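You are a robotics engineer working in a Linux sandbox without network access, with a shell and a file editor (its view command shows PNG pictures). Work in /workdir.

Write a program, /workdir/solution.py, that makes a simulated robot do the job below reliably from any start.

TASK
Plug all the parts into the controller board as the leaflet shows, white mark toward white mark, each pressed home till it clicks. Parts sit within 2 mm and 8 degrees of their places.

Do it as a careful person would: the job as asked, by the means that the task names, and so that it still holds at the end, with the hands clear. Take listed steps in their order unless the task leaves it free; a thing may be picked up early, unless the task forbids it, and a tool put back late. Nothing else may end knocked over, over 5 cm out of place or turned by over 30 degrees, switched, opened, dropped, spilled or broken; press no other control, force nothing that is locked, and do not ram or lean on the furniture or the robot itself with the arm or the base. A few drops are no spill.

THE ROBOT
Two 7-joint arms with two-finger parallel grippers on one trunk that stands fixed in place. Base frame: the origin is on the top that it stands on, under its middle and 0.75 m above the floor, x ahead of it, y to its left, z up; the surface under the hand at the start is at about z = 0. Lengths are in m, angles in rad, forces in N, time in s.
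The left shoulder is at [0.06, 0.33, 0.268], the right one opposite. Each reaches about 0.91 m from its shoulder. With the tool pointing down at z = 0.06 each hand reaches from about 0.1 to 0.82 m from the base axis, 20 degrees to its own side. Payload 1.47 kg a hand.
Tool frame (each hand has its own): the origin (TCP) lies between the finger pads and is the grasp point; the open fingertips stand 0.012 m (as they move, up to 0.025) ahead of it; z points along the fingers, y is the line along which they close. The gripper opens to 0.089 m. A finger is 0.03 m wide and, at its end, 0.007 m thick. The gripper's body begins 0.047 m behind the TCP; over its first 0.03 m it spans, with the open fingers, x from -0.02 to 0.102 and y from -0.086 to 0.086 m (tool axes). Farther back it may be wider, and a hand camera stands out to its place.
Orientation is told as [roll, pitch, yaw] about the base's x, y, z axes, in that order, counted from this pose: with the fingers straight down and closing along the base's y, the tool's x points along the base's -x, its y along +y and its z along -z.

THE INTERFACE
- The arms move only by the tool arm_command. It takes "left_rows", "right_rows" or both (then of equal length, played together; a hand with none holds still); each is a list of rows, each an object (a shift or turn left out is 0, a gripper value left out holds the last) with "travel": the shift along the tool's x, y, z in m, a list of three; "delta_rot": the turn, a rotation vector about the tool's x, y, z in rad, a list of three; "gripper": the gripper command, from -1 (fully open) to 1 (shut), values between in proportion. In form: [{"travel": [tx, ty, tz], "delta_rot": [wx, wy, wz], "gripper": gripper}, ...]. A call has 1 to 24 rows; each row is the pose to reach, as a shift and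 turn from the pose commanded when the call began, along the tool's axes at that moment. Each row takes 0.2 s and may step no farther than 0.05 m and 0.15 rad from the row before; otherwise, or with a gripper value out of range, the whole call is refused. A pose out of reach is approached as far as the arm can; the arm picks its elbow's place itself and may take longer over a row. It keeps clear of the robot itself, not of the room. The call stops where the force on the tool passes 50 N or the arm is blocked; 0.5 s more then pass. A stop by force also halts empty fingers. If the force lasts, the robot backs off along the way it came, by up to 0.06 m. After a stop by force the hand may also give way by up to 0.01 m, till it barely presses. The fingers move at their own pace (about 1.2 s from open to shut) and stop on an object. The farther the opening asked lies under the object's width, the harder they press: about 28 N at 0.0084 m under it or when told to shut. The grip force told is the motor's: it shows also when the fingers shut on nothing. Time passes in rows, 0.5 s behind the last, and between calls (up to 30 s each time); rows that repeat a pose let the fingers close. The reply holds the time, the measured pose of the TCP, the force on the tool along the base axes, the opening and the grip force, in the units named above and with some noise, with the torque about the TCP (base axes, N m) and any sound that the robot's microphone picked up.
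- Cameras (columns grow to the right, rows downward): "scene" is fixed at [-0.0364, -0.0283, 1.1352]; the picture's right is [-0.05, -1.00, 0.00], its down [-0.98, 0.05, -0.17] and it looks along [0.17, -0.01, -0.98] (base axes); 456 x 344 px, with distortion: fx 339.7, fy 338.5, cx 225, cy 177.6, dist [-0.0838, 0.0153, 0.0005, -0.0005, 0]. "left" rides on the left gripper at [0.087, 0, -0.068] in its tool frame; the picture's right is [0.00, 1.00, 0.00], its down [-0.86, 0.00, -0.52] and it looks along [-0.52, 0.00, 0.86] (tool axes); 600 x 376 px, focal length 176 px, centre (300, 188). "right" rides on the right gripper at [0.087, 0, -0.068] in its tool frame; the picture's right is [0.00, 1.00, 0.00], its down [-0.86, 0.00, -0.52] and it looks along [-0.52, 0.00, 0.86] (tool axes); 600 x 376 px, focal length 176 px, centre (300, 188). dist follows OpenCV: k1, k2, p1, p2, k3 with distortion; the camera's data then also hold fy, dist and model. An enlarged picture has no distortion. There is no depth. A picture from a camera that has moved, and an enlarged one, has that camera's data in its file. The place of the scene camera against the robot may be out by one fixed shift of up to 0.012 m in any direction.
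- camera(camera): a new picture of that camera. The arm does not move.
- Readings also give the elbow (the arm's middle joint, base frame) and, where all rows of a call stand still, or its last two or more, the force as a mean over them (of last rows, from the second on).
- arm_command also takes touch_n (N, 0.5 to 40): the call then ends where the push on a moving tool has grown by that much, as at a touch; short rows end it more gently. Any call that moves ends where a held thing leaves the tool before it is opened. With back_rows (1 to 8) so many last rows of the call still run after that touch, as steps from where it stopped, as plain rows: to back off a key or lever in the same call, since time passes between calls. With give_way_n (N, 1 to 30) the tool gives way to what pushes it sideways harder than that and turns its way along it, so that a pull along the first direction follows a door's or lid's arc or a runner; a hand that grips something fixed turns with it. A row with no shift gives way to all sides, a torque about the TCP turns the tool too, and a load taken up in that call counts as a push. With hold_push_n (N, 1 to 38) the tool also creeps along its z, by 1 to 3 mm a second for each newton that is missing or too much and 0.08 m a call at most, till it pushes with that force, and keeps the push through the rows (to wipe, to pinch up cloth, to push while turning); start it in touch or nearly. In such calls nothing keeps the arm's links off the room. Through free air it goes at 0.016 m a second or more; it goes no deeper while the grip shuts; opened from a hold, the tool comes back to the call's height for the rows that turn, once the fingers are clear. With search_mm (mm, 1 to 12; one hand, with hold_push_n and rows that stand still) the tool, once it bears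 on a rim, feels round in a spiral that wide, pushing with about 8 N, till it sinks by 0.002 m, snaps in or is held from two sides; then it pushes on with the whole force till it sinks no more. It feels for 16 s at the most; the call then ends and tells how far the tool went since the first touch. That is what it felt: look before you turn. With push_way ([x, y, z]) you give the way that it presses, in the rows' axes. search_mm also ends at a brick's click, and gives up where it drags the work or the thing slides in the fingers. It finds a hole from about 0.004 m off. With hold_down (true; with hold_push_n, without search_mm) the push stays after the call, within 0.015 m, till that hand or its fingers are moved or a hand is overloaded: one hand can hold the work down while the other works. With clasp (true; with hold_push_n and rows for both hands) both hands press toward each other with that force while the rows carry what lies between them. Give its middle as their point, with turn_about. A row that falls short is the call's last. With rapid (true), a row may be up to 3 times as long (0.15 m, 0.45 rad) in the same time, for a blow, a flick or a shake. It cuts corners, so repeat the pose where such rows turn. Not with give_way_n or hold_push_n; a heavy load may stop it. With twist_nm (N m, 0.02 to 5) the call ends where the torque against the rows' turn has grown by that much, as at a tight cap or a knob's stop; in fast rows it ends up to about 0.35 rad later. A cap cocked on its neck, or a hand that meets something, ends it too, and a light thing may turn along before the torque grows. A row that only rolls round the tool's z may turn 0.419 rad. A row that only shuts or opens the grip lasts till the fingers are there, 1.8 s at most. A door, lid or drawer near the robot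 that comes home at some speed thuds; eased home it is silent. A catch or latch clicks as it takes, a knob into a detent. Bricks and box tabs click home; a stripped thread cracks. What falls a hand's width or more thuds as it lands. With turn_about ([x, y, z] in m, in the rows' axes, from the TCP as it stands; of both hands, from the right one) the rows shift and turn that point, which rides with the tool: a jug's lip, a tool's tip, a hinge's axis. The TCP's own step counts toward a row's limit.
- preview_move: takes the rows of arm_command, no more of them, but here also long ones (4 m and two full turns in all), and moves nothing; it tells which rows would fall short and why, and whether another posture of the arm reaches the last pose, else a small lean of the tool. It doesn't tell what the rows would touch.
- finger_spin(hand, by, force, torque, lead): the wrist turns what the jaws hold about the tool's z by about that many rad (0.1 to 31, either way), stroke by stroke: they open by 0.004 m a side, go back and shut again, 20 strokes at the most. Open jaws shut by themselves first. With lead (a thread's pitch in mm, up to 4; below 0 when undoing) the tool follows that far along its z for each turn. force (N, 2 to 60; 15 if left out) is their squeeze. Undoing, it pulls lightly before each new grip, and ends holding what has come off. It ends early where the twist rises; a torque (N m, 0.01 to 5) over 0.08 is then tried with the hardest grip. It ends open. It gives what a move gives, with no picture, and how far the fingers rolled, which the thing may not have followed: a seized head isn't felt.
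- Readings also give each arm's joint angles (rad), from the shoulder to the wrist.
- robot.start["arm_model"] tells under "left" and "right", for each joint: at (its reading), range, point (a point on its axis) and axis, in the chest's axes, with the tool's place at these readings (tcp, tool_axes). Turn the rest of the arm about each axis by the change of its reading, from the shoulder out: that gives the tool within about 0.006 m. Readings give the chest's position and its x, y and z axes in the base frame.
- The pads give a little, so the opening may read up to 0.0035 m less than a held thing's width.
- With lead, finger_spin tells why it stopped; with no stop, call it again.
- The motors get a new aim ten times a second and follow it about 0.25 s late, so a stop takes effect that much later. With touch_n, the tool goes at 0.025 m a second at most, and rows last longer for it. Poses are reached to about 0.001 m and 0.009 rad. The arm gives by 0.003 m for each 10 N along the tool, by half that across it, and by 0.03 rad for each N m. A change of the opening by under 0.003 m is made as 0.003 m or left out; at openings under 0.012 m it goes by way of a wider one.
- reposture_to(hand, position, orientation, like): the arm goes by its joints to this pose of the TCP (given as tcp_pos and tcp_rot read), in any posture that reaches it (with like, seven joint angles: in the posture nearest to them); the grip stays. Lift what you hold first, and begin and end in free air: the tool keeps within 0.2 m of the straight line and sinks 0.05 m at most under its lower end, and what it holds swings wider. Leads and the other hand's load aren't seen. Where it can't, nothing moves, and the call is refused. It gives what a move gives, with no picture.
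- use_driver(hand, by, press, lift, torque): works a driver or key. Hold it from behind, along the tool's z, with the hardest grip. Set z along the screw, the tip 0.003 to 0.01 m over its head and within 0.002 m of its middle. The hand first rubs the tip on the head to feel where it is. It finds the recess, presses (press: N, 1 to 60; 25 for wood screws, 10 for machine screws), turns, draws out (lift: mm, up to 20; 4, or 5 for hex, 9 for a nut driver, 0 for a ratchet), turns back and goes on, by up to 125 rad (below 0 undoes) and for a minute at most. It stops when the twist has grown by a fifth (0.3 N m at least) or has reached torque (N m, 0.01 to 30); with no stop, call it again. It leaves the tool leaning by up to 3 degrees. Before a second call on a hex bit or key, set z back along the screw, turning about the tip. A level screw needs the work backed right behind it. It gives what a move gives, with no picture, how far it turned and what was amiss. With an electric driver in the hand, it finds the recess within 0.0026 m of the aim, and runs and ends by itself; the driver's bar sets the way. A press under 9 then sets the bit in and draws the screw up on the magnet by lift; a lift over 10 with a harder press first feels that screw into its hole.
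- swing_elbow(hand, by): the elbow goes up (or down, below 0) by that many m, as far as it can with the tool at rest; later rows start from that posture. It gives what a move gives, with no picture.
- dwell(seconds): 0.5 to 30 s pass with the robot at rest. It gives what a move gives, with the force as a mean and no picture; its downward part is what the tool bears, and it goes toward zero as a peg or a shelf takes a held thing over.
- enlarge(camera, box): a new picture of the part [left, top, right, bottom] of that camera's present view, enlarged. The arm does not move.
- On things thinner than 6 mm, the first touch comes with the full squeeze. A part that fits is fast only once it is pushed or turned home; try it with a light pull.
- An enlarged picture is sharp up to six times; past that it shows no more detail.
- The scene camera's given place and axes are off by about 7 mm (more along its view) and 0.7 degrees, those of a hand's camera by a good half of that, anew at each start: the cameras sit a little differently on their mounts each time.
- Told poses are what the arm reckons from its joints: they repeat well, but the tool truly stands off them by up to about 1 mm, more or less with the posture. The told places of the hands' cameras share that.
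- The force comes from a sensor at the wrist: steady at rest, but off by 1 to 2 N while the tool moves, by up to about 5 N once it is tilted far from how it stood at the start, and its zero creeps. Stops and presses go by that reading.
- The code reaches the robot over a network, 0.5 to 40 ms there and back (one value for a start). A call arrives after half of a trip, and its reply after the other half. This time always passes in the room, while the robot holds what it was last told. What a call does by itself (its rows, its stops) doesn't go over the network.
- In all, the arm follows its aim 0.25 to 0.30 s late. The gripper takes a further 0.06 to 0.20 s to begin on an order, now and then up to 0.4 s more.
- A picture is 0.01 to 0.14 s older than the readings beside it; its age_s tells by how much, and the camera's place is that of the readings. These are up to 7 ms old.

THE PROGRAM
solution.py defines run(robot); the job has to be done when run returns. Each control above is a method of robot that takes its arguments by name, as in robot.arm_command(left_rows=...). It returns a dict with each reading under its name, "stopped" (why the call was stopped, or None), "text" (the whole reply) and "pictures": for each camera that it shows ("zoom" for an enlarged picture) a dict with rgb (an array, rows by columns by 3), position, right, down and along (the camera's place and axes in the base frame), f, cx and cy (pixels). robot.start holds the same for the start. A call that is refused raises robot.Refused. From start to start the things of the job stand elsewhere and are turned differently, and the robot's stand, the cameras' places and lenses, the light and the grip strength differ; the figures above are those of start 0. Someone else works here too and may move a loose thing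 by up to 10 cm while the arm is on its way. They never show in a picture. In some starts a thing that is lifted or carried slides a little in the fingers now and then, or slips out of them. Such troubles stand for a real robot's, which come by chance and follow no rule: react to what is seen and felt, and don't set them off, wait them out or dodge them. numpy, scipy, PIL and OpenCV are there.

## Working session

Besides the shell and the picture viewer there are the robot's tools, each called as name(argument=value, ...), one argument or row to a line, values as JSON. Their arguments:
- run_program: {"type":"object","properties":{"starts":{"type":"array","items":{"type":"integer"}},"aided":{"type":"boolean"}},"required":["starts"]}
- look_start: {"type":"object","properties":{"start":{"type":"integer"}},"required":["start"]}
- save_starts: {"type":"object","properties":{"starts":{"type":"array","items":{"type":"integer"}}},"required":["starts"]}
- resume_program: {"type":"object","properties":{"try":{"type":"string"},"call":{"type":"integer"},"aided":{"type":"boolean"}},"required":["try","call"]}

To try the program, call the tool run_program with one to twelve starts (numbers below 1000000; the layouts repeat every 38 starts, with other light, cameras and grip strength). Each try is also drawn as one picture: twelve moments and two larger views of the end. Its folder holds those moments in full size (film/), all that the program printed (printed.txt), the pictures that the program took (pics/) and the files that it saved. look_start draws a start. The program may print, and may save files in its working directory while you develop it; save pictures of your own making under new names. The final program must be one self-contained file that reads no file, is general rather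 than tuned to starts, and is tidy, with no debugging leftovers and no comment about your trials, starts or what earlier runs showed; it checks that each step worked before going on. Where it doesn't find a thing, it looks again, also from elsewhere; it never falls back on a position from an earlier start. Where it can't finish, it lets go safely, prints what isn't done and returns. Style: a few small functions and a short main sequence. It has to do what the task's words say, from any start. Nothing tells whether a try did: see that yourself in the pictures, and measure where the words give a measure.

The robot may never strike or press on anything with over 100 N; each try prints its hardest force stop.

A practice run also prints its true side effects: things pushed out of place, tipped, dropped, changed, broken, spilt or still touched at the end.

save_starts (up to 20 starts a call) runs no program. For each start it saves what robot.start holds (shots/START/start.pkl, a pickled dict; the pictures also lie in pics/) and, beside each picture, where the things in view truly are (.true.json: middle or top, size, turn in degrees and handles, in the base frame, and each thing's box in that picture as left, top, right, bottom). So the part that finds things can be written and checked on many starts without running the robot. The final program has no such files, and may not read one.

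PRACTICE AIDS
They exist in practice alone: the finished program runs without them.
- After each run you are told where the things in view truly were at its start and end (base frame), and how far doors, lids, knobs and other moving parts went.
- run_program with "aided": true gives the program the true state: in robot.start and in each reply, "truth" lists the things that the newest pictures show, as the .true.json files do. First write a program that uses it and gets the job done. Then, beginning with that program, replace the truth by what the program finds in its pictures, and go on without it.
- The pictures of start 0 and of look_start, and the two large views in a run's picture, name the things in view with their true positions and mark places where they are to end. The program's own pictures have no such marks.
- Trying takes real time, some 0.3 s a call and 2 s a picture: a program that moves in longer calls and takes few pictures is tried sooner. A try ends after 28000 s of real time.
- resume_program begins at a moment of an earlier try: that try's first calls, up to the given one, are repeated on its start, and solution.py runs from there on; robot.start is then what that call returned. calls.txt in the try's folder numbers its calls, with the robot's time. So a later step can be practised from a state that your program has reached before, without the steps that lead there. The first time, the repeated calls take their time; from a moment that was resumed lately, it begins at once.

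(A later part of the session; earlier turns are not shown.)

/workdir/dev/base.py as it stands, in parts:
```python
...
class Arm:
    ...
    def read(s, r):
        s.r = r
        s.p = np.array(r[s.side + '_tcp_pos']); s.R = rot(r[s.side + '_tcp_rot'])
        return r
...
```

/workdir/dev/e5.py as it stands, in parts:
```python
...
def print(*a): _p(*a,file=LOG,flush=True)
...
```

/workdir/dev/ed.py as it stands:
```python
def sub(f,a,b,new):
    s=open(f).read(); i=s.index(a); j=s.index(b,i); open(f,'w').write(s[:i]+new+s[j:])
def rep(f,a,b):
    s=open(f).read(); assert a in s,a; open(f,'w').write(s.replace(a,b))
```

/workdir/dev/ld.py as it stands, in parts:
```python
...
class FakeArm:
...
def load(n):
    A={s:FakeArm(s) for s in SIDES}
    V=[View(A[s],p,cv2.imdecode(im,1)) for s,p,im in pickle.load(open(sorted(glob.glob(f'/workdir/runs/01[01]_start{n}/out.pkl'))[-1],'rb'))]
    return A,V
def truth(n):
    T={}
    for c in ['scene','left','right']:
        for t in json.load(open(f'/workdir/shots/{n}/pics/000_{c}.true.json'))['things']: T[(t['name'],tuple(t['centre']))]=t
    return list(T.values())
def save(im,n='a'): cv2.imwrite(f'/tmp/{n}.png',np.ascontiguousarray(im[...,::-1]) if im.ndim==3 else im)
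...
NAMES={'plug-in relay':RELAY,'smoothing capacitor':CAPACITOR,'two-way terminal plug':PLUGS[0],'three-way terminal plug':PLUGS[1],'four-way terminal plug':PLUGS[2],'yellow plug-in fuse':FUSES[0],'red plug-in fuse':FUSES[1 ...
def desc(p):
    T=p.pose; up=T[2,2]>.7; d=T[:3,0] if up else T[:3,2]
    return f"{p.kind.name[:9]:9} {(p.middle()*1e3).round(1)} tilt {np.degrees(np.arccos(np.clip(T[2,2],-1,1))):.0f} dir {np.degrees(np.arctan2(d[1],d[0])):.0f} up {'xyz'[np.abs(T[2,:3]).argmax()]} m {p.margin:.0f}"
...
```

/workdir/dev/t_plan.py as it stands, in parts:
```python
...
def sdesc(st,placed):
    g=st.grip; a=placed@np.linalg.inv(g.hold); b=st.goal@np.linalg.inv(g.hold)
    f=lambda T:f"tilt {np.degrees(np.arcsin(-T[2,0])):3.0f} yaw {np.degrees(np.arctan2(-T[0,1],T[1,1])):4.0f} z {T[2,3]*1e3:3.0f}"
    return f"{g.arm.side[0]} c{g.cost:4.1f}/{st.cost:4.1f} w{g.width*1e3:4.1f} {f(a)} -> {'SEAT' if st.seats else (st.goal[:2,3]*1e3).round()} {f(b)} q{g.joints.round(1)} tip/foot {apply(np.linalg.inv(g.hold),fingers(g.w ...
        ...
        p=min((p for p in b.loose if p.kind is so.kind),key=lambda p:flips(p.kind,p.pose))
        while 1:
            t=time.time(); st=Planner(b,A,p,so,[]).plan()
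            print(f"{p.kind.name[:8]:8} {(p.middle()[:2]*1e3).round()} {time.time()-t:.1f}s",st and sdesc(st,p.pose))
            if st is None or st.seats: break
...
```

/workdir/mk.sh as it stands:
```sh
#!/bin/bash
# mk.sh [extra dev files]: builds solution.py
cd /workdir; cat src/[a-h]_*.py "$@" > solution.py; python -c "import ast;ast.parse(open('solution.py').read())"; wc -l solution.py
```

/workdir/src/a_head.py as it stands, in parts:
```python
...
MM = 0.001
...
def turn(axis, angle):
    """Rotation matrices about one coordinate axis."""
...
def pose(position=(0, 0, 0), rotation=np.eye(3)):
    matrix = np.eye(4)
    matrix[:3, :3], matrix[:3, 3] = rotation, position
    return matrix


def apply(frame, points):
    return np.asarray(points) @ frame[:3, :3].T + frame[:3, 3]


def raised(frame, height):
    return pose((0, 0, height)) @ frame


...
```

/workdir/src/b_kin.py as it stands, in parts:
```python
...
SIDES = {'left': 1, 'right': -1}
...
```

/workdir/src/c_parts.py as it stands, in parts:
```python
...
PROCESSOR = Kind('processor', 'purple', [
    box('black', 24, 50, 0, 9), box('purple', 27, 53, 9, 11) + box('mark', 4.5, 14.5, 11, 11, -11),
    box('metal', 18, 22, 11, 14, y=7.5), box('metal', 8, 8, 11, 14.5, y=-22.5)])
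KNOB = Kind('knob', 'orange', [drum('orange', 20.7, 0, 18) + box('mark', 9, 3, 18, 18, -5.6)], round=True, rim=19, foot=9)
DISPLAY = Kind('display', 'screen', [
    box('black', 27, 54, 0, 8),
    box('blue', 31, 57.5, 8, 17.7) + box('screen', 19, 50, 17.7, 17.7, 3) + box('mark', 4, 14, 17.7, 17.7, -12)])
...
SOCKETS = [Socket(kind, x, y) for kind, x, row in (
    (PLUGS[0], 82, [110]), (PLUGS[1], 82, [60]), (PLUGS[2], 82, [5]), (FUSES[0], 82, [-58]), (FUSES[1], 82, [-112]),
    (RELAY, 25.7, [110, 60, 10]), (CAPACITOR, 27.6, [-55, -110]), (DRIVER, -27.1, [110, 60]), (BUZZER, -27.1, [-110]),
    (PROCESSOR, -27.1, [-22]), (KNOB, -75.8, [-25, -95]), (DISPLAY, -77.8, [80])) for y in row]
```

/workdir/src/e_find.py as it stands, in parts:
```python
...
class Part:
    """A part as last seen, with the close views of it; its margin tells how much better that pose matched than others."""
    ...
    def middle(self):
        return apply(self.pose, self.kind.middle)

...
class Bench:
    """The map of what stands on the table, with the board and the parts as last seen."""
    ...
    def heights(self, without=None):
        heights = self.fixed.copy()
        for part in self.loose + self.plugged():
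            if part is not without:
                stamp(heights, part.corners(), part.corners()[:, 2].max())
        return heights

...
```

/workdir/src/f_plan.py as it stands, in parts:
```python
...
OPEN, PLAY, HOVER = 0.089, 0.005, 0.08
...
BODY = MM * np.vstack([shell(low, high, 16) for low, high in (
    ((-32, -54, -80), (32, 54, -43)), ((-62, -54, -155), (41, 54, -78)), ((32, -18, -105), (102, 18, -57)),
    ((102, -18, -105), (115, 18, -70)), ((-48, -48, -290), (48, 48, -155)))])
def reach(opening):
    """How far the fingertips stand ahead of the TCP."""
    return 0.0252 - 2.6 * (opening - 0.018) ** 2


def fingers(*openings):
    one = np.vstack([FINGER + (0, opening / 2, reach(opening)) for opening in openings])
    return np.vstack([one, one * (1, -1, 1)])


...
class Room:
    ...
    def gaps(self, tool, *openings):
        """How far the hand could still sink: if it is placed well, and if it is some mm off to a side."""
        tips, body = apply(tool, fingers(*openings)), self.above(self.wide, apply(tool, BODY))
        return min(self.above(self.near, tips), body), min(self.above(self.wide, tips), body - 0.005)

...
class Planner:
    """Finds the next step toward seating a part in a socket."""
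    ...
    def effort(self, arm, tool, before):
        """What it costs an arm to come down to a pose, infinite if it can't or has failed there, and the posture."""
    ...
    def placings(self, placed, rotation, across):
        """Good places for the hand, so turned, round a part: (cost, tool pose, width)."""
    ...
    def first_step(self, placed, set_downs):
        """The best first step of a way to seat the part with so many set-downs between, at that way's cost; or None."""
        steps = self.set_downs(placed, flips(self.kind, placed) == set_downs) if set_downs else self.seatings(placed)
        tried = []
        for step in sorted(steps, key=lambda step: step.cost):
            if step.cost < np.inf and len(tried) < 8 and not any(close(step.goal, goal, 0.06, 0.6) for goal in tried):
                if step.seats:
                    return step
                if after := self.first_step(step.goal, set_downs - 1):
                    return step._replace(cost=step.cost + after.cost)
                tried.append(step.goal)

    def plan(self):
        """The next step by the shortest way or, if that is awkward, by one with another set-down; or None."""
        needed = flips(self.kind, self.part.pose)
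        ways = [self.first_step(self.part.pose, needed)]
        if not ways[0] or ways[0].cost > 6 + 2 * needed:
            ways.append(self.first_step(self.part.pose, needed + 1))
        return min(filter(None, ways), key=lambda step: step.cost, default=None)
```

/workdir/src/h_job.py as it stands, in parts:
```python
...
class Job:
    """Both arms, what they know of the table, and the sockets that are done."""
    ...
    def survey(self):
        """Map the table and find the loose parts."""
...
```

```bash
cd /workdir && kill -- -$(cat /tmp/bash_jobs.1000/08ae1d75098c/pid); sleep 1; grep -n START /tmp/o1 /tmp/o2; tail -6 /tmp/o1 | cut -c1-170; tail -6 /tmp/o2 | cut -c1-170; echo; awk '{k=$1" "$2; if(k==p)c++; else c=0; p=k; if(c<4)print}' /tmp/o1 | head -90 | cut -c1-150
```

```text
/tmp/o1:1:START 1 [0.33 0.02]
/tmp/o1:34:START 7 [ 0.33 -0.18]
/tmp/o1:61:START 10 [0.33 0.22]
/tmp/o2:1:START 19 [ 0.28 -0.08]
red fuse [270. -40.] 5.3s r c 0.3/ 6.5 w31.0 tilt  -0 yaw -105 z  32 -> [285. -44.] tilt  -0 yaw -105 z  32 q[ 0.7  0.   0.2  2.7 -0.   0.4 -0.3] tip/foot -42.0
red fuse [270. -40.] 5.8s r c 0.3/ 6.5 w31.0 tilt  -0 yaw -105 z  32 -> [285. -44.] tilt  -0 yaw -105 z  32 q[ 0.7  0.   0.2  2.7 -0.   0.4 -0.3] tip/foot -42.0
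red fuse [270. -40.] 6.4s r c 0.3/ 6.5 w31.0 tilt  -0 yaw -105 z  32 -> [285. -44.] tilt  -0 yaw -105 z  32 q[ 0.7  0.   0.2  2.7 -0.   0.4 -0.3] tip/foot -42.0
red fuse [270. -40.] 5.6s r c 0.3/ 6.5 w31.0 tilt  -0 yaw -105 z  32 -> [285. -44.] tilt  -0 yaw -105 z  32 q[ 0.7  0.   0.2  2.7 -0.   0.4 -0.3] tip/foot -42.0
red fuse [270. -40.] 5.5s r c 0.3/ 6.5 w31.0 tilt  -0 yaw -105 z  32 -> [285. -44.] tilt  -0 yaw -105 z  32 q[ 0.7  0.   0.2  2.7 -0.   0.4 -0.3] tip/foot -42.0
red fuse [270. -40.] 5.8s r c 0.3/ 6.5 w31.0 tilt  -0 yaw -105 z  32 -> [285. -44.] tilt  -0 yaw -105 z  32 q[ 0.7  0.   0.2  2.7 -0.   0.4 -0.3] tip/foot -42.0
yellow f [540. 330.] 3.5s l c 0.2/10.9 w31.0 tilt  -0 yaw  -85 z  27 -> [555. 331.] tilt  -0 yaw  -85 z  27 q[ 0.   0.4 -0.   2.2  0.   0.6  1.6] tip/foot -42.0
yellow f [540. 330.] 3.9s l c 0.2/10.9 w31.0 tilt  -0 yaw  -85 z  27 -> [555. 331.] tilt  -0 yaw  -85 z  27 q[ 0.   0.4 -0.   2.2  0.   0.6  1.6] tip/foot -42.0
yellow f [540. 330.] 3.7s l c 0.2/10.9 w31.0 tilt  -0 yaw  -85 z  27 -> [555. 331.] tilt  -0 yaw  -85 z  27 q[ 0.   0.4 -0.   2.2  0.   0.6  1.6] tip/foot -42.0
yellow f [540. 330.] 3.7s l c 0.2/10.9 w31.0 tilt  -0 yaw  -85 z  27 -> [555. 331.] tilt  -0 yaw  -85 z  27 q[ 0.   0.4 -0.   2.2  0.   0.6  1.6] tip/foot -42.0
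yellow f [540. 330.] 4.0s l c 0.2/10.9 w31.0 tilt  -0 yaw  -85 z  27 -> [555. 331.] tilt  -0 yaw  -85 z  27 q[ 0.   0.4 -0.   2.2  0.   0.6  1.6] tip/foot -42.0
yellow f [540. 330.] 4.1s l c 0.2/10.9 w31.0 tilt  -0 yaw  -85 z  27 -> [555. 331.] tilt  -0 yaw  -85 z  27 q[ 0.   0.4 -0.   2.2  0.   0.6  1.6] tip/foot -42.0

START 1 [0.33 0.02]
2-way pl [381. 316.] 3.0s r c 3.2/ 6.1 w16.0 tilt -52 yaw -142 z  34 -> [390. 300.] tilt  38 yaw  128 z  37 q[ 1.3  0.8 -0.2  1.6 -1.8  0.3  2.3] tip/
2-way pl [390. 300.] 0.8s l c 0.7/ 0.7 w16.0 tilt  -0 yaw  -52 z  37 -> SEAT tilt  -0 yaw   -0 z  53 q[ 0.5 -0.  -0.4  2.7 -0.   0.4  2.4] tip/foot 6.
3-way pl [283. 304.] 3.0s l c 0.8/ 4.1 w23.6 tilt  30 yaw -176 z  36 -> [330. 300.] tilt -60 yaw   34 z  32 q[ 0.3  0.1 -0.3  2.6  0.1  1.   0. ] tip/
3-way pl [330. 300.] 0.8s r c 1.4/ 1.5 w23.6 tilt   0 yaw   34 z  34 -> SEAT tilt  -0 yaw   -0 z  50 q[ 1.1  1.   0.1  1.1 -0.1  1.  -2.5] tip/foot 4.
4-way pl [ 436. -418.] 8.5s r c 0.6/ 5.6 w23.7 tilt  -0 yaw  174 z  36 -> [ 442. -471.] tilt   0 yaw  -96 z  36 q[-0.1  0.1 -0.1  2.6  0.   0.5 -0.1] 
4-way pl [ 430. -470.] 3.0s r c 3.0/ 5.4 w31.2 tilt  30 yaw   -6 z  31 -> [ 530. -420.] tilt -60 yaw  -66 z  27 q[ 0.1  0.1 -0.3  2.6  2.3  0.2  0.8] 
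4-way pl [ 530. -420.] 0.5s r c 0.5/ 0.3 w31.2 tilt  -0 yaw  -66 z  31 -> SEAT tilt  -0 yaw   -0 z  52 q[-0.2  0.4 -0.   2.2  0.   0.6 -2.2] tip/foot 
yellow f [ 443. -164.] 3.5s r c 5.0/ 9.4 w27.5 tilt  42 yaw -106 z  39 -> SEAT tilt -45 yaw  180 z  49 q[ 0.6  0.6  0.   1.8 -0.4  1.3 -0.4] tip/foot 
red fuse [ 173. -314.] 3.1s r c 2.8/ 7.4 w27.5 tilt -57 yaw    2 z  28 -> SEAT tilt  30 yaw   -0 z  47 q[-0.6  0.3  0.6  2.6 -0.1  1.3 -3. ] tip/foot 
relay    [ 433. -291.] 2.9s r c 1.7/ 4.0 w28.0 tilt -52 yaw -115 z  34 -> [ 400. -260.] tilt  38 yaw  125 z  35 q[-0.1  0.2 -0.2  2.6  1.4  1.  -2.8] 
relay    [ 400. -260.] 0.7s r c 0.5/ 0.9 w28.0 tilt  -0 yaw  -55 z  34 -> SEAT tilt   0 yaw  -90 z  50 q[ 0.3  0.  -0.1  2.7  0.   0.4 -2. ] tip/foot 
relay    [304. 206.] 2.7s l c 2.6/ 5.7 w28.0 tilt  37 yaw   88 z  42 -> [360. 300.] tilt -53 yaw  -62 z  34 q[ 0.5  0.1  0.3  2.5 -0.6  1.  -0.4] tip/
relay    [360. 300.] 0.7s l c 1.6/ 1.4 w22.0 tilt  -0 yaw   28 z  34 -> SEAT tilt  -0 yaw   -0 z  50 q[ 0.2 -0.1 -0.1  2.8 -0.   0.4 -2.6] tip/foot 4.
relay    [371. 222.] 1.8s l c 2.3/ 5.3 w28.0 tilt  30 yaw -174 z  40 -> [350. 240.] tilt -60 yaw   66 z  34 q[ 0.2  0.3 -0.   2.3  0.2  1.1  0.2] tip/
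relay    [350. 240.] 0.7s r c 1.1/ 1.1 w22.0 tilt   0 yaw  156 z  34 -> SEAT tilt   0 yaw   -0 z  50 q[ 1.   0.8  0.2  1.4 -0.2  0.9  1.6] tip/foot 4.
capacito [ 396. -178.] 2.7s r c 2.0/ 4.7 w21.8 tilt  30 yaw  -73 z  36 -> [ 260. -220.] tilt -60 yaw  -13 z  32 q[ 0.7  0.2 -0.   2.4 -0.7  0.8 -0.6] 
capacito [ 260. -220.] 1.6s l c 0.9/ 0.7 w21.8 tilt  -0 yaw  -13 z  34 -> SEAT tilt  -0 yaw   -0 z  50 q[ 1.   0.6  0.3  1.8 -0.3  0.8 -2. ] tip/foot 
capacito [ 142. -450.] 7.5s r c 1.5/ 8.3 w21.8 tilt  37 yaw  143 z  31 -> [ 367. -282.] tilt  37 yaw  173 z  36 q[-0.4 -0.1 -0.5  2.8 -0.2  1.  -0. ] 
capacito [ 350. -280.] 3.5s l c 2.2/ 5.3 w21.8 tilt  30 yaw   -7 z  36 -> [ 270. -240.] tilt -60 yaw   23 z  32 q[ 1.3  0.8 -0.1  1.5 -0.7  0.7 -1.5] 
motor dr [171. 339.] 10.7s r c 1.4/10.8 w22.6 tilt  30 yaw  162 z  32 -> [264. 301.] tilt  30 yaw  162 z  37 q[0.9 1.  0.5 1.4 0.2 0.8 1.4] tip/foot -
motor dr [260. 290.] 3.3s l c 4.5/ 7.1 w16.0 tilt -60 yaw -108 z  33 -> [270. 290.] tilt  30 yaw  162 z  41 q[ 1.3  0.2 -0.2  2.7 -0.7  1.2  3. ] tip/
motor dr [270. 290.] 0.7s r c 1.7/ 1.7 w17.0 tilt  -0 yaw   72 z  34 -> SEAT tilt  -0 yaw   -0 z  50 q[ 0.9  0.9  0.5  1.3 -0.5  1.  -2.9] tip/foot 4.
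motor dr [212. 379.] 8.6s l c 1.2/11.4 w22.6 tilt  37 yaw -135 z  37 -> [191. 497.] tilt  37 yaw -105 z  32 q[-0.9 -0.   0.3  2.8  0.2  1.  -0. ] tip/
buzzer   [ 404. -356.] 5.1s r c 2.2/ 2.1 w24.7 tilt  -0 yaw  -89 z  34 -> SEAT tilt  -0 yaw   -0 z  50 q[-0.2  0.   0.1  2.7 -0.   0.4 -1.7] tip/foot 
processo [  96. -144.] 0.5s l c 0.6/ 0.8 w27.0 tilt  -0 yaw    4 z  31 -> SEAT tilt  -0 yaw   90 z  52 q[ 1.1  0.4  0.4  2.2 -0.2  0.6 -1.4] tip/foot 
knob     [ 134. -252.] 3.0s l c 2.4/ 8.9 w20.7 tilt  40 yaw -140 z  33 -> [ 120. -150.] tilt  40 yaw  160 z  33 q[0.5 0.8 0.8 2.  0.4 0.3 1.5] tip/foo
knob     [ 120. -150.] 1.1s l c 4.0/ 3.8 w20.7 tilt  -0 yaw  -50 z  37 -> SEAT tilt  -0 yaw   -0 z  63 q[ 1.1  0.4  0.4  2.1 -0.2  0.6 -2.4] tip/foot 
knob     [379. 407.] 1.4s l c 3.0/ 5.2 w20.7 tilt  -0 yaw  -48 z  37 -> SEAT tilt  -0 yaw  -30 z  58 q[-0.1 -0.  -0.1  2.7 -0.   0.4  2.1] tip/foot 6.
display  [241. 213.] 0.7s r c 0.9/ 1.1 w31.0 tilt  -0 yaw  -11 z  36 -> SEAT tilt  -0 yaw  -90 z  52 q[ 1.   0.6  0.3  1.8 -0.2  0.8 -1.5] tip/foot 6.
START 7 [ 0.33 -0.18]
2-way pl [399. 259.] 3.1s r c 4.8/ 7.6 w16.0 tilt  30 yaw  -18 z  33 -> [120.  90.] tilt -60 yaw   42 z  30 q[ 1.3  1.  -0.1  1.2 -0.5  1.  -1.3] tip/
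2-way pl [120.  90.] 0.6s r c 0.6/ 0.8 w15.0 tilt   0 yaw  -48 z  29 -> SEAT tilt  -0 yaw  -90 z  50 q[ 1.   0.3  0.4  2.4 -0.2  0.5 -0.7] tip/foot 4.
3-way pl [332. 277.] 3.8s l c 1.3/ 3.2 w23.6 tilt -52 yaw   53 z  29 -> [370. 170.] tilt  38 yaw -157 z  37 q[-0.5  0.4  0.3  2.3  0.5  1.2 -2.8] tip/
3-way pl [370. 170.] 0.9s l c 0.5/ 0.7 w23.6 tilt  -0 yaw   23 z  37 -> SEAT tilt  -0 yaw    0 z  53 q[ 0.5  0.   0.   2.7 -0.   0.4 -2.2] tip/foot 6.
4-way pl [ 400. -516.] 3.2s r c 1.4/ 3.2 w31.2 tilt -52 yaw  -48 z  34 -> [ 390. -480.] tilt  38 yaw  132 z  36 q[-0.9  0.9  0.4  1.5 -0.1  1.7 -2.8] 
4-way pl [ 390. -480.] 0.7s r c 0.5/ 0.6 w15.0 tilt  -0 yaw -138 z  37 -> SEAT tilt   0 yaw  -90 z  53 q[-0.5  0.1  0.1  2.6 -0.   0.5 -1.2] tip/foot 
yellow f [ 461. -336.] 0.9s r c 1.4/ 1.5 w10.0 tilt  -3 yaw  -89 z  43 -> SEAT tilt  -0 yaw  -90 z  60 q[-0.1  0.2  0.1  2.5  0.1  0.6 -1.6] tip/foot 
red fuse [ 167. -483.] 3.9s r c 4.3/11.2 w27.5 tilt -57 yaw  -34 z  28 -> SEAT tilt  30 yaw    0 z  47 q[-0.   0.5 -0.7  2.4  0.1  1.3  2.8] tip/foot 
relay    [414.  37.] 0.8s l c 0.5/ 0.3 w22.0 tilt  -0 yaw    0 z  34 -> SEAT tilt  -0 yaw    0 z  50 q[ 0.6  0.3  0.1  2.3 -0.1  0.6 -2.4] tip/foot 4.
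relay    [ 507. -112.] 2.4s l c 4.2/ 6.4 w28.0 tilt -45 yaw  163 z  35 -> [350. 140.] tilt  45 yaw -167 z  39 q[ 1.6  0.9 -0.6  2.1  0.9 -0.2  0.1] ti
relay    [350. 140.] 0.9s l c 0.5/ 0.5 w22.0 tilt  -0 yaw  103 z  34 -> SEAT tilt  -0 yaw    0 z  50 q[ 0.3  0.   0.3  2.7 -0.   0.4 -0.8] tip/foot 4.
relay    [ 498. -539.] 2.8s r c 1.9/ 4.5 w28.0 tilt  30 yaw  -43 z  40 -> [ 400. -480.] tilt -60 yaw  -73 z  34 q[ 0.4  0.4 -0.7  2.6 -0.1 -0.2 -2.6] 
relay    [ 400. -480.] 0.8s r c 0.5/ 0.7 w22.0 tilt  -0 yaw   17 z  34 -> SEAT tilt   0 yaw    0 z  50 q[-0.2  0.1 -0.3  2.6  0.   0.5  2.4] tip/foot 
capacito [ 383. -394.] 4.2s r c 1.2/ 2.8 w21.8 tilt -60 yaw  -72 z  33 -> [ 400. -420.] tilt  30 yaw  138 z  38 q[-1.   0.6  0.4  2.1  0.4  1.4 -2.7] 
capacito [ 400. -420.] 1.6s r c 0.4/ 0.7 w21.8 tilt   0 yaw  -72 z  34 -> SEAT tilt  -0 yaw  -30 z  50 q[-0.   0.1 -0.3  2.7  0.   0.4 -2.2] tip/foot 
capacito [ 191. -652.] 4.6s r c 1.5/ 4.1 w21.8 tilt -60 yaw -112 z  28 -> [ 320. -530.] tilt  30 yaw  158 z  38 q[-1.7  0.8  0.3  1.8  0.2  1.6 -2.8] 
capacito [ 320. -530.] 1.6s r c 0.7/ 1.4 w21.8 tilt  -0 yaw   38 z  34 -> SEAT tilt  -0 yaw   60 z  50 q[-0.7 -0.   0.1  2.7  0.   0.4  1.9] tip/foot 
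motor dr [269. 217.] 3.4s l c 4.7/ 6.1 w16.0 tilt -64 yaw   90 z  31 -> [330.  90.] tilt  30 yaw  150 z  41 q[-1.2  0.3  0.7  2.8  0.9  1.  -3. ] tip/
motor dr [330.  90.] 0.9s l c 0.4/ 0.3 w17.0 tilt  -0 yaw   60 z  37 -> SEAT tilt  -0 yaw    0 z  53 q[ 0.5  0.   0.2  2.6 -0.   0.5 -1.4] tip/foot 6.
motor dr [286. 181.] 3.7s l c 1.8/ 4.3 w16.0 tilt -56 yaw    6 z  33 -> [280. 150.] tilt  38 yaw  156 z  39 q[-0.3  0.6  0.6  2.1  0.1  1.4 -2.7] tip/
motor dr [280. 150.] 0.9s r c 1.1/ 1.3 w17.0 tilt   0 yaw   66 z  37 -> SEAT tilt   0 yaw    0 z  53 q[ 0.5  0.6  0.7  2.  -0.5  0.7 -2.8] tip/foot 6.
buzzer   [ 305. -458.] 4.8s r c 2.1/ 3.9 w24.7 tilt -20 yaw  -84 z  38 -> SEAT tilt -20 yaw  -30 z  54 q[-0.3 -0.1 -0.3  2.7  0.4  0.7 -2.6] tip/foot 
processo [ 156. -205.] 0.3s l c 2.1/ 2.4 w53.0 tilt  -0 yaw -128 z  31 -> SEAT tilt  -0 yaw    0 z  52 q[ 0.9  0.6  0.5  1.9 -0.4  0.7  2.6] tip/foot 
knob     [  78. -543.] 6.1s r c 5.3/ 8.0 w20.7 tilt -20 yaw -138 z  33 -> SEAT tilt -20 yaw   60 z  59 q[-1.1 -0.2 -0.7  2.9  0.1  0.7 -2.6] tip/foot 
knob     [443. 212.] 1.6s l c 2.8/ 5.5 w20.7 tilt  -0 yaw -100 z  37 -> SEAT tilt  -0 yaw    0 z  58 q[ 0.2  0.2  0.1  2.5 -0.   0.5  1.8] tip/foot 6.
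display  [ 159. -110.] 0.7s l c 0.8/ 0.7 w57.5 tilt  -0 yaw  129 z  32 -> SEAT tilt  -0 yaw    0 z  53 q[ 1.   0.3  0.3  2.3 -0.2  0.5  0.6] tip/foot 
START 10 [0.33 0.22]
2-way pl [382. 471.] 3.1s r c 2.9/ 6.8 w16.0 tilt -52 yaw -123 z  34 -> [ 400. -270.] tilt  38 yaw  177 z  32 q[ 1.4  1.3 -0.4  1.  -0.1 -0.   0.6] ti
2-way pl [ 400. -270.] 0.8s l c 1.4/ 1.7 w15.0 tilt  -0 yaw   87 z  29 -> SEAT tilt  -0 yaw   90 z  50 q[ 1.   1.   0.1  1.2 -0.1  1.  -0.6] tip/foot 
3-way pl [241. 581.] 8.7s l c 1.2/ 6.6 w23.7 tilt  -0 yaw  -62 z  32 -> [402. 480.] tilt  -0 yaw  -92 z  32 q[-0.6 -0.1 -0.3  2.8 -0.1  0.4  1.2] tip/
3-way pl [390. 480.] 2.9s l c 3.4/ 5.9 w23.6 tilt  30 yaw   -2 z  36 -> [400. 470.] tilt -60 yaw   88 z  32 q[ 0.6 -0.  -1.   2.7  1.9  0.2  0.8] tip/
3-way pl [400. 470.] 0.7s l c 0.5/ 0.6 w15.0 tilt  -0 yaw  178 z  37 -> SEAT tilt   0 yaw   90 z  53 q[-0.2  0.1 -0.2  2.6  0.   0.5 -0.5] tip/foot 6.
4-way pl [ 488. -102.] 6.5s r c 0.8/ 5.9 w23.7 tilt  -0 yaw    9 z  36 -> [ 442. -268.] tilt   0 yaw  -81 z  36 q[ 0.1  0.4  0.3  2.2 -0.2  0.6 -2.6] 
4-way pl [ 430. -270.] 3.6s l c 2.5/ 5.3 w31.2 tilt  37 yaw    9 z  31 -> [260. -70.] tilt -53 yaw  -21 z  35 q[ 1.3  1.  -0.2  1.3 -0.6  0.9 -1.4] ti
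4-way pl [260. -70.] 0.9s l c 0.6/ 0.7 w31.2 tilt  -0 yaw  -21 z  34 -> SEAT tilt  -0 yaw    0 z  50 q[ 0.7  0.3  0.4  2.3 -0.2  0.5 -2.2] tip/foot 4.
yellow f [299.  -8.] 3.7s r c 5.4/ 8.8 w29.5 tilt -49 yaw  115 z  35 -> SEAT tilt  38 yaw    0 z  60 q[ 1.4  0.6 -0.2  1.9 -0.4  1.3  2.7] tip/foot 9.
red fuse [ 141. -176.] 4.4s l c 0.5/ 7.0 w 8.0 tilt  -3 yaw  135 z  27 -> [285. -44.] tilt  -0 yaw  -15 z  34 q[ 1.1  0.4  0.3  2.1 -0.3  0.6  0.8] ti
red fuse [270. -40.] 5.4s r c 0.3/ 6.5 w31.0 tilt   0 yaw -105 z  32 -> [285. -44.] tilt  -0 yaw -105 z  32 q[ 0.6  0.1  0.4  2.6 -0.1  0.4 -0.3] tip/
red fuse [270. -40.] 5.1s r c 0.3/ 6.5 w31.0 tilt   0 yaw -105 z  32 -> [285. -44.] tilt  -0 yaw -105 z  32 q[ 0.7  0.   0.2  2.7 -0.   0.4 -0.3] tip/
red fuse [270. -40.] 5.3s r c 0.3/ 6.5 w31.0 tilt  -0 yaw -105 z  32 -> [285. -44.] tilt  -0 yaw -105 z  32 q[ 0.7  0.   0.2  2.7 -0.   0.4 -0.3] tip/
```

```bash
cd /workdir && python - <<'EOF'
exec(open('dev/ed.py').read())
f='src/f_plan.py'
rep(f,"return step._replace(cost=step.cost + after.cost)","return step._replace(cost=step.cost + 2.5 + after.cost)")
rep(f,"ways[0].cost > 6 + 2 * needed","ways[0].cost > 8 + 4 * needed")
rep('dev/t_plan.py',"while 1:","for _ in range(5):")
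rep('dev/t_plan.py',"st and sdesc(st,p.pose))","st and sdesc(st,p.pose),flush=True)")
EOF
(timeout 500 python dev/t_plan.py 10 30 > /tmp/o1 2>&1 & timeout 500 python dev/t_plan.py 19 28 > /tmp/o2 2>&1; wait; cat /tmp/o1 /tmp/o2 | awk '/START/{print} /None/{print} /Error|Trace/{print} /fuse|yellow/{print;next} /c[ 0-9.]*\/(1[1-9]|2[0-9])/{print}' | cut -c1-150; cat /tmp/o1 /tmp/o2 | wc -l)
```

```text
START 10 [0.33 0.22]
yellow f [299.  -8.] 3.7s r c 5.4/ 8.8 w29.5 tilt -49 yaw  115 z  35 -> SEAT tilt  38 yaw    0 z  60 q[ 1.4  0.6 -0.2  1.9 -0.4  1.3  2.7] tip/foot 9.
red fuse [ 141. -176.] 4.4s l c 0.5/ 9.5 w 8.0 tilt  -3 yaw  135 z  27 -> [285. -44.] tilt  -0 yaw  -15 z  34 q[ 1.1  0.4  0.3  2.1 -0.3  0.6  0.8] ti
red fuse [270. -40.] 1.3s l c 2.1/ 6.8 w10.0 tilt  30 yaw  -15 z  36 -> SEAT tilt -60 yaw  -90 z  55 q[ 0.8  0.2  0.4  2.6 -1.4  0.5 -1. ] tip/foot 8.
relay    [278. 428.] 6.4s l c 1.2/15.2 w28.0 tilt  15 yaw  177 z  35 -> [377. 439.] tilt  15 yaw  177 z  35 q[-0.3 -0.1 -0.   2.8 -0.2  0.7 -0.2] tip/
relay    [360. 440.] 2.6s l c 4.4/11.4 w28.0 tilt  30 yaw   -3 z  36 -> [280. 440.] tilt -60 yaw   27 z  34 q[-0.2 -0.1 -0.1  2.9  2.1  0.2  0.7] tip/
motor dr [172. 492.] 2.6s l c 4.0/11.5 w16.0 tilt -56 yaw  121 z  28 -> [320. 450.] tilt  38 yaw -149 z  39 q[-1.6  0.3  0.1  2.5  0.5  1.2 -3. ] tip/
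START 30 [ 0.33 -0.18]
yellow f [ 487. -219.] 2.9s l c 5.9/21.8 w27.5 tilt -34 yaw -148 z  35 -> [315.  41.] tilt -45 yaw    2 z  37 q[ 1.2  1.1 -0.3  1.  -0.4  1.1  1.8] ti
yellow f [300.  40.] 4.5s l c 5.1/11.0 w27.5 tilt  45 yaw    2 z  35 -> SEAT tilt -45 yaw -180 z  45 q[-0.6 -0.5  1.8  2.7 -1.2  0.3 -0.7] tip/foot -4
red fuse [ 218. -579.] 3.9s r c 1.9/20.3 w22.0 tilt   2 yaw   88 z  36 -> [ 375. -471.] tilt   0 yaw  -92 z  37 q[-0.8 -0.1 -0.2  2.8  0.   0.4  0.6] 
red fuse [ 360. -470.] 4.5s r c10.2/16.0 w27.5 tilt -60 yaw  178 z  35 -> SEAT tilt  30 yaw    0 z  49 q[-2.5  1.   1.2  2.8  2.5  0.3  2.2] tip/foot 
processo [ 164. -297.] 0.3s None
START 19 [ 0.28 -0.08]
2-way pl [433. 163.] 6.4s l c 2.0/11.5 w23.7 tilt  -0 yaw   12 z  36 -> [502. 322.] tilt   0 yaw  -78 z  36 q[ 0.2  0.2  0.2  2.5 -0.1  0.5 -2.4] tip/
yellow f [ 436. -135.] 4.1s l c 4.5/20.3 w27.5 tilt  32 yaw    5 z  33 -> [555. 331.] tilt  37 yaw -175 z  31 q[ 1.2  0.6 -0.2  1.9 -0.8  0.5 -1.3] ti
yellow f [540. 330.] 3.9s l c 7.6/11.1 w29.5 tilt -52 yaw -175 z  29 -> SEAT tilt  38 yaw    0 z  59 q[-1.4  0.8  1.2  2.6 -2.8  0.8  2.1] tip/foot 9.
red fuse [ 165. -464.] 4.3s r c 5.6/11.3 w27.5 tilt -60 yaw   -5 z  35 -> SEAT tilt  30 yaw    0 z  49 q[ 0.4  0.5 -0.8  2.5 -0.1  1.3  2.8] tip/foot 
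capacito [ 250. -281.] 8.1s l c 0.9/11.8 w21.8 tilt   0 yaw  161 z  32 -> [317. 143.] tilt  -0 yaw -169 z  32 q[ 1.   0.9  0.4  1.4 -0.4  0.9  1.2] ti
capacito [ 246. -464.] 9.4s r c 1.7/13.2 w21.8 tilt  15 yaw  115 z  35 -> [ 397. -571.] tilt  15 yaw  175 z  30 q[-1.1 -0.2  0.4  2.9  0.3  0.7  0.2] 
motor dr [190. 315.] 6.5s l c 3.0/15.8 w23.0 tilt  40 yaw -153 z  39 -> [360. 265.] tilt  45 yaw -153 z  38 q[-0.4 -0.1  0.3  2.8  0.2  1.1  0.1] tip/
START 28 [ 0.33 -0.18]
yellow f [ 496. -297.] 3.9s r c 7.0/22.5 w29.5 tilt   3 yaw    5 z  28 -> [ 405. -519.] tilt   0 yaw -175 z  33 q[ 0.7  0.3 -0.6  2.4  0.4  0.5  2.9] 
yellow f [ 390. -520.] 4.8s r c 7.8/13.0 w27.5 tilt -60 yaw -175 z  35 -> SEAT tilt  30 yaw   -0 z  49 q[-2.7  1.5  0.9  2.7 -2.1  0.2 -0.1] tip/foot 
red fuse [ 207. -522.] 4.2s r c 4.4/11.2 w29.5 tilt -54 yaw  -21 z  34 -> SEAT tilt  38 yaw   -0 z  59 q[-0.   0.6 -0.6  2.2  0.   1.4  2.8] tip/foot 
126
```

```bash
cd /workdir && cat > /tmp/t.py <<'EOF'
exec(open('dev/ld.py').read())
ground,level,B,P=pickle.load(open('/tmp/bench30.pkl','rb')); b=Bench(ground,level,B,[]); b.loose=[Part(list(NAMES.values())[k],T) for k,T in P]
p=[p for p in b.loose if p.kind is PROCESSOR][0]; print(desc(p))
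A=[FakeArm(s) for s in SIDES]
b.loose=[q for q in b.loose if q.kind in (PROCESSOR,KNOB,DISPLAY)]
Pl=Planner(b,A,p,SOCKETS[13],[])
axes=p.pose[:3,:3]; down=-axes[:,2]
for spin in range(4):
  for tilt in (0,20,-20,40,-40,55,-55):
    closing = Rotation.from_rotvec(down * 2 * np.pi * spin / 4).apply(axes[:, 1])
    straight = np.c_[np.cross(closing, down), closing, down]; rot=straight@turn(1,np.radians(tilt))
    L=sorted(Pl.placings(p.pose,rot,straight[:,0]),key=lambda e:e[0])
    if L: print(spin,tilt,len(L),[(round(c,1),round(Pl.room.gaps(raised(t,HOVER),OPEN)[1],3),[round(Pl.effort(a,t,a.joints)[0],1) for a in A]) for c,t,w in L[:2]])
import itertools
for n in range(38):
    try: T=truth(n)
    except Exception: continue
    out=[]
    for t in T:
        if t['name'] in NAMES:
            c=np.array(t['centre']); d=min(np.hypot(c[0]-.06,abs(c[1])-.33),np.hypot(c[0]+.03,c[1]))
            if d<.135: out.append(f"{t['name'][:9]} d{d*1e3:.0f} @{c[0]*1e3:.0f},{c[1]*1e3:.0f} y{t['yaw']:.0f} t{t['tilt']}")
    if out: print(n,*dict.fromkeys(out),sep=' | ')
EOF
python /tmp/t.py | sed 's/np.float[0-9]*//g'
```

```text
processor [ 164.1 -297.3    7.2] tilt 0 dir 166 up z m 0
1 | red plug- d113 @172,-313 y92 t88 | motor dri d111 @171,340 y-109 t94 | orange po d107 @133,-252 y-82 t0
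2 | three-way d134 @52,106 y-20 t90
4 | orange po d117 @169,-288 y0 t0
8 | display m d132 @98,456 y-62 t0
11 | red plug- d116 @124,-233 y-35 t105 | orange po d115 @169,-292 y-107 t0
13 | smoothing d120 @137,-238 y80 t90
16 | processor d117 @123,-231 y-138 t0
17 | three-way d101 @58,229 y57 t90
18 | red plug- d125 @174,-278 y-30 t104 | processor d132 @102,-9 y10 t0
19 | three-way d122 @122,225 y79 t90 | motor dri d131 @190,315 y-155 t94 | motor dri d124 @170,273 y-66 t94
21 | display m d115 @139,247 y-176 t0
22 | red plug- d114 @172,-310 y90 t88 | orange po d115 @133,-241 y126 t0
23 | display m d116 @158,268 y-146 t7 | orange po d127 @115,-216 y-139 t0
25 | orange po d97 @76,-234 y-174 t0
30 | processor d110 @165,-298 y75 t0
31 | red plug- d118 @174,-298 y-177 t88 | display m d114 @171,358 y-83 t0
32 | red plug- d125 @183,-310 y-88 t102
33 | processor d130 @88,55 y-123 t0
36 | orange po d134 @189,-294 y131 t0
37 | motor dri d120 @146,413 y155 t94
```

```bash
cd /workdir && cat > /tmp/t.py <<'EOF'
exec(open('dev/ld.py').read())
ims=[]
for n in (30,1,19):
    ground,level,B,P=pickle.load(open(f'/tmp/bench{n}.pkl','rb')); b=Bench(ground,level,B,[]); b.loose=[Part(list(NAMES.values())[k],T) for k,T in P]
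    h=b.heights(); im=cv2.applyColorMap(np.uint8(np.clip(np.sqrt(h/.3),0,1)*255),cv2.COLORMAP_TURBO)[...,::-1].copy(); im[~level]//=2
    ims.append(cv2.resize(im[50:850,200:1800][::-1,::-1],None,fx=.5,fy=.5))
save(np.vstack(ims))
EOF
python /tmp/t.py
```

```text
(no output)
```

View /tmp/a.png

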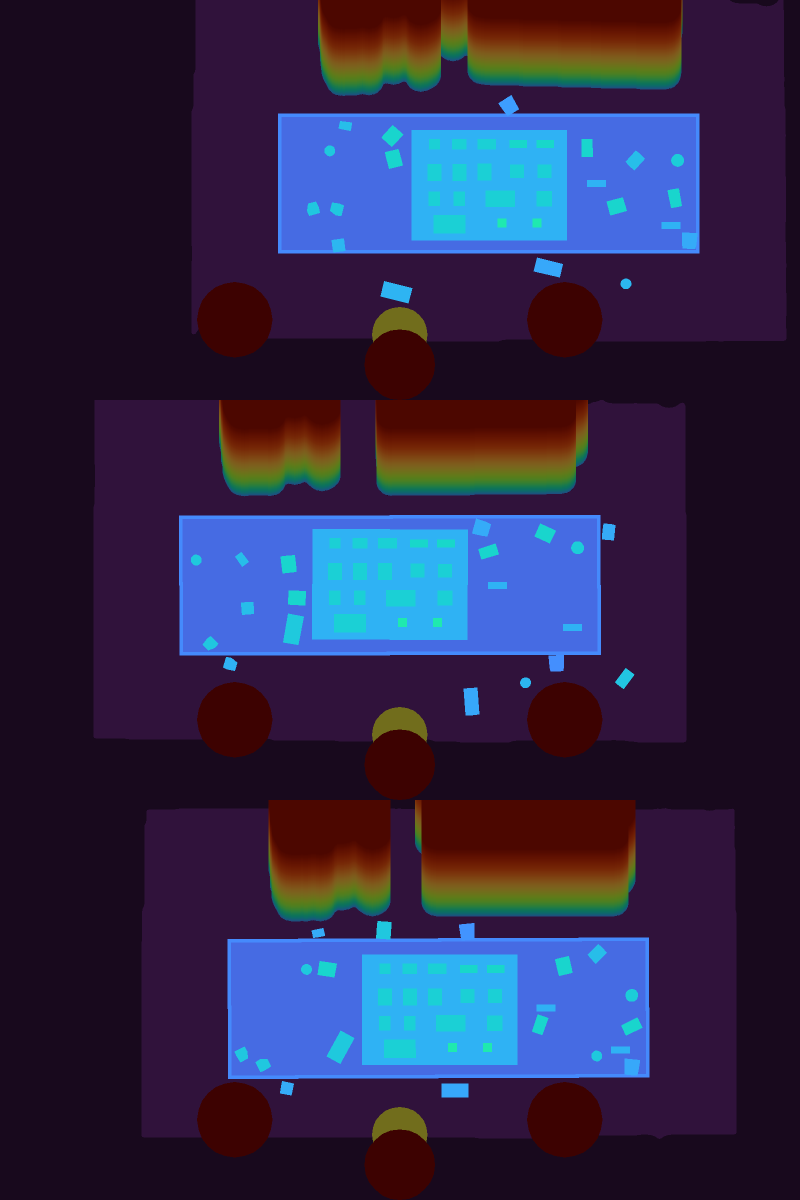

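```bash
cd /workdir && cat > /tmp/t.py <<'EOF'
exec(open('dev/ld.py').read())
ground,level,B,P=pickle.load(open('/tmp/bench30.pkl','rb')); b=Bench(ground,level,B,[]); b.loose=[Part(list(NAMES.values())[k],T) for k,T in P]
p=[p for p in b.loose if p.kind is PROCESSOR][0]; print(desc(p))
A=[FakeArm(s) for s in SIDES]
b.loose=[q for q in b.loose if q.kind in (PROCESSOR,KNOB,DISPLAY)]
Pl=Planner(b,A,p,SOCKETS[13],[])
axes=p.pose[:3,:3]; down=-axes[:,2]; sk=apply(p.pose,p.kind.skin)
for spin in range(4):
  for tilt in (0,20,-20,40,-40):
    closing = Rotation.from_rotvec(down * 2 * np.pi * spin / 4).apply(axes[:, 1])
    straight = np.c_[np.cross(closing, down), closing, down]; rot=straight@turn(1,np.radians(tilt)); span=np.ptp(sk@rot[:,1])
    o=[]
    for off in (-12,0,12):
        tool=pose(p.middle()+off*MM*straight[:,0]-reach(span)*rot[:,2],rot)
        W=apply(tool,np.vstack([fingers(span,span+.01),BODY])); r=np.hypot(W[:,0]-.06,W[:,1]+.33); 
        o.append((round(Pl.room.gaps(tool,span,span+.01)[0]*1e3),round(r.min()*1e3),(W[r.argmin(),2]*1e3).round()))
    print(spin,tilt,round(span*1e3),o)
EOF
python /tmp/t.py | sed 's/np.float[0-9]*//g'
```

```text
processor [ 164.1 -297.3    7.2] tilt 0 dir 166 up z m 0
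0 0 53 [(-333, 19, (184.0)), (-295, 31, (184.0)), (-268, 43, (184.0))]
0 20 53 [(-338, 3, (134.0)), (-327, 3, (80.0)), (-303, 3, (157.0))]
0 -20 53 [(-329, 57, (122.0)), (-218, 69, (122.0)), (-7, 81, (122.0))]
0 40 53 [(-342, 3, (73.0)), (-334, 3, (160.0)), (-319, 3, (150.0))]
0 -40 53 [(-326, 73, (18.0)), (-15, 85, (17.0)), (-15, 97, (17.0))]
1 0 27 [(-295, 48, (187.0)), (-295, 42, (187.0)), (-332, 39, (187.0))]
1 20 27 [(-291, 73, (50.0)), (-294, 62, (50.0)), (-328, 53, (50.0))]
1 -20 27 [(-303, 39, (158.0)), (-320, 36, (69.0)), (-337, 33, (69.0))]
1 40 27 [(-11, 86, (154.0)), (-292, 75, (48.0)), (-323, 65, (48.0))]
1 -40 27 [(-316, 34, (51.0)), (-331, 33, (45.0)), (-342, 33, (32.0))]
2 0 53 [(-268, 39, (134.0)), (-295, 39, (134.0)), (-333, 34, (319.0))]
2 20 53 [(-233, 48, (133.0)), (-238, 42, (133.0)), (-329, 39, (133.0))]
2 -20 53 [(-303, 7, (160.0)), (-327, 3, (145.0)), (-338, 3, (150.0))]
2 40 53 [(-11, 86, (152.0)), (-207, 75, (152.0)), (-326, 65, (152.0))]
2 -40 53 [(-338, 3, (69.0)), (-338, 3, (100.0)), (-342, 3, (109.0))]
3 0 27 [(-332, 39, (187.0)), (-295, 40, (187.0)), (-295, 40, (187.0))]
3 20 27 [(-337, 33, (69.0)), (-320, 36, (69.0)), (-303, 39, (141.0))]
3 -20 27 [(-328, 45, (125.0)), (-294, 52, (125.0)), (-291, 60, (125.0))]
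3 40 27 [(-342, 33, (32.0)), (-331, 33, (45.0)), (-316, 34, (51.0))]
3 -40 27 [(-323, 65, (48.0)), (-292, 75, (48.0)), (-13, 86, (48.0))]
```

```bash
cd /workdir && cat > dev/x3.py <<'EOF'

def _run(robot):
    job = Job(robot); job.survey()
EOF
./mk.sh dev/hooks.py dev/x3.py
```

```text
1387 solution.py
```

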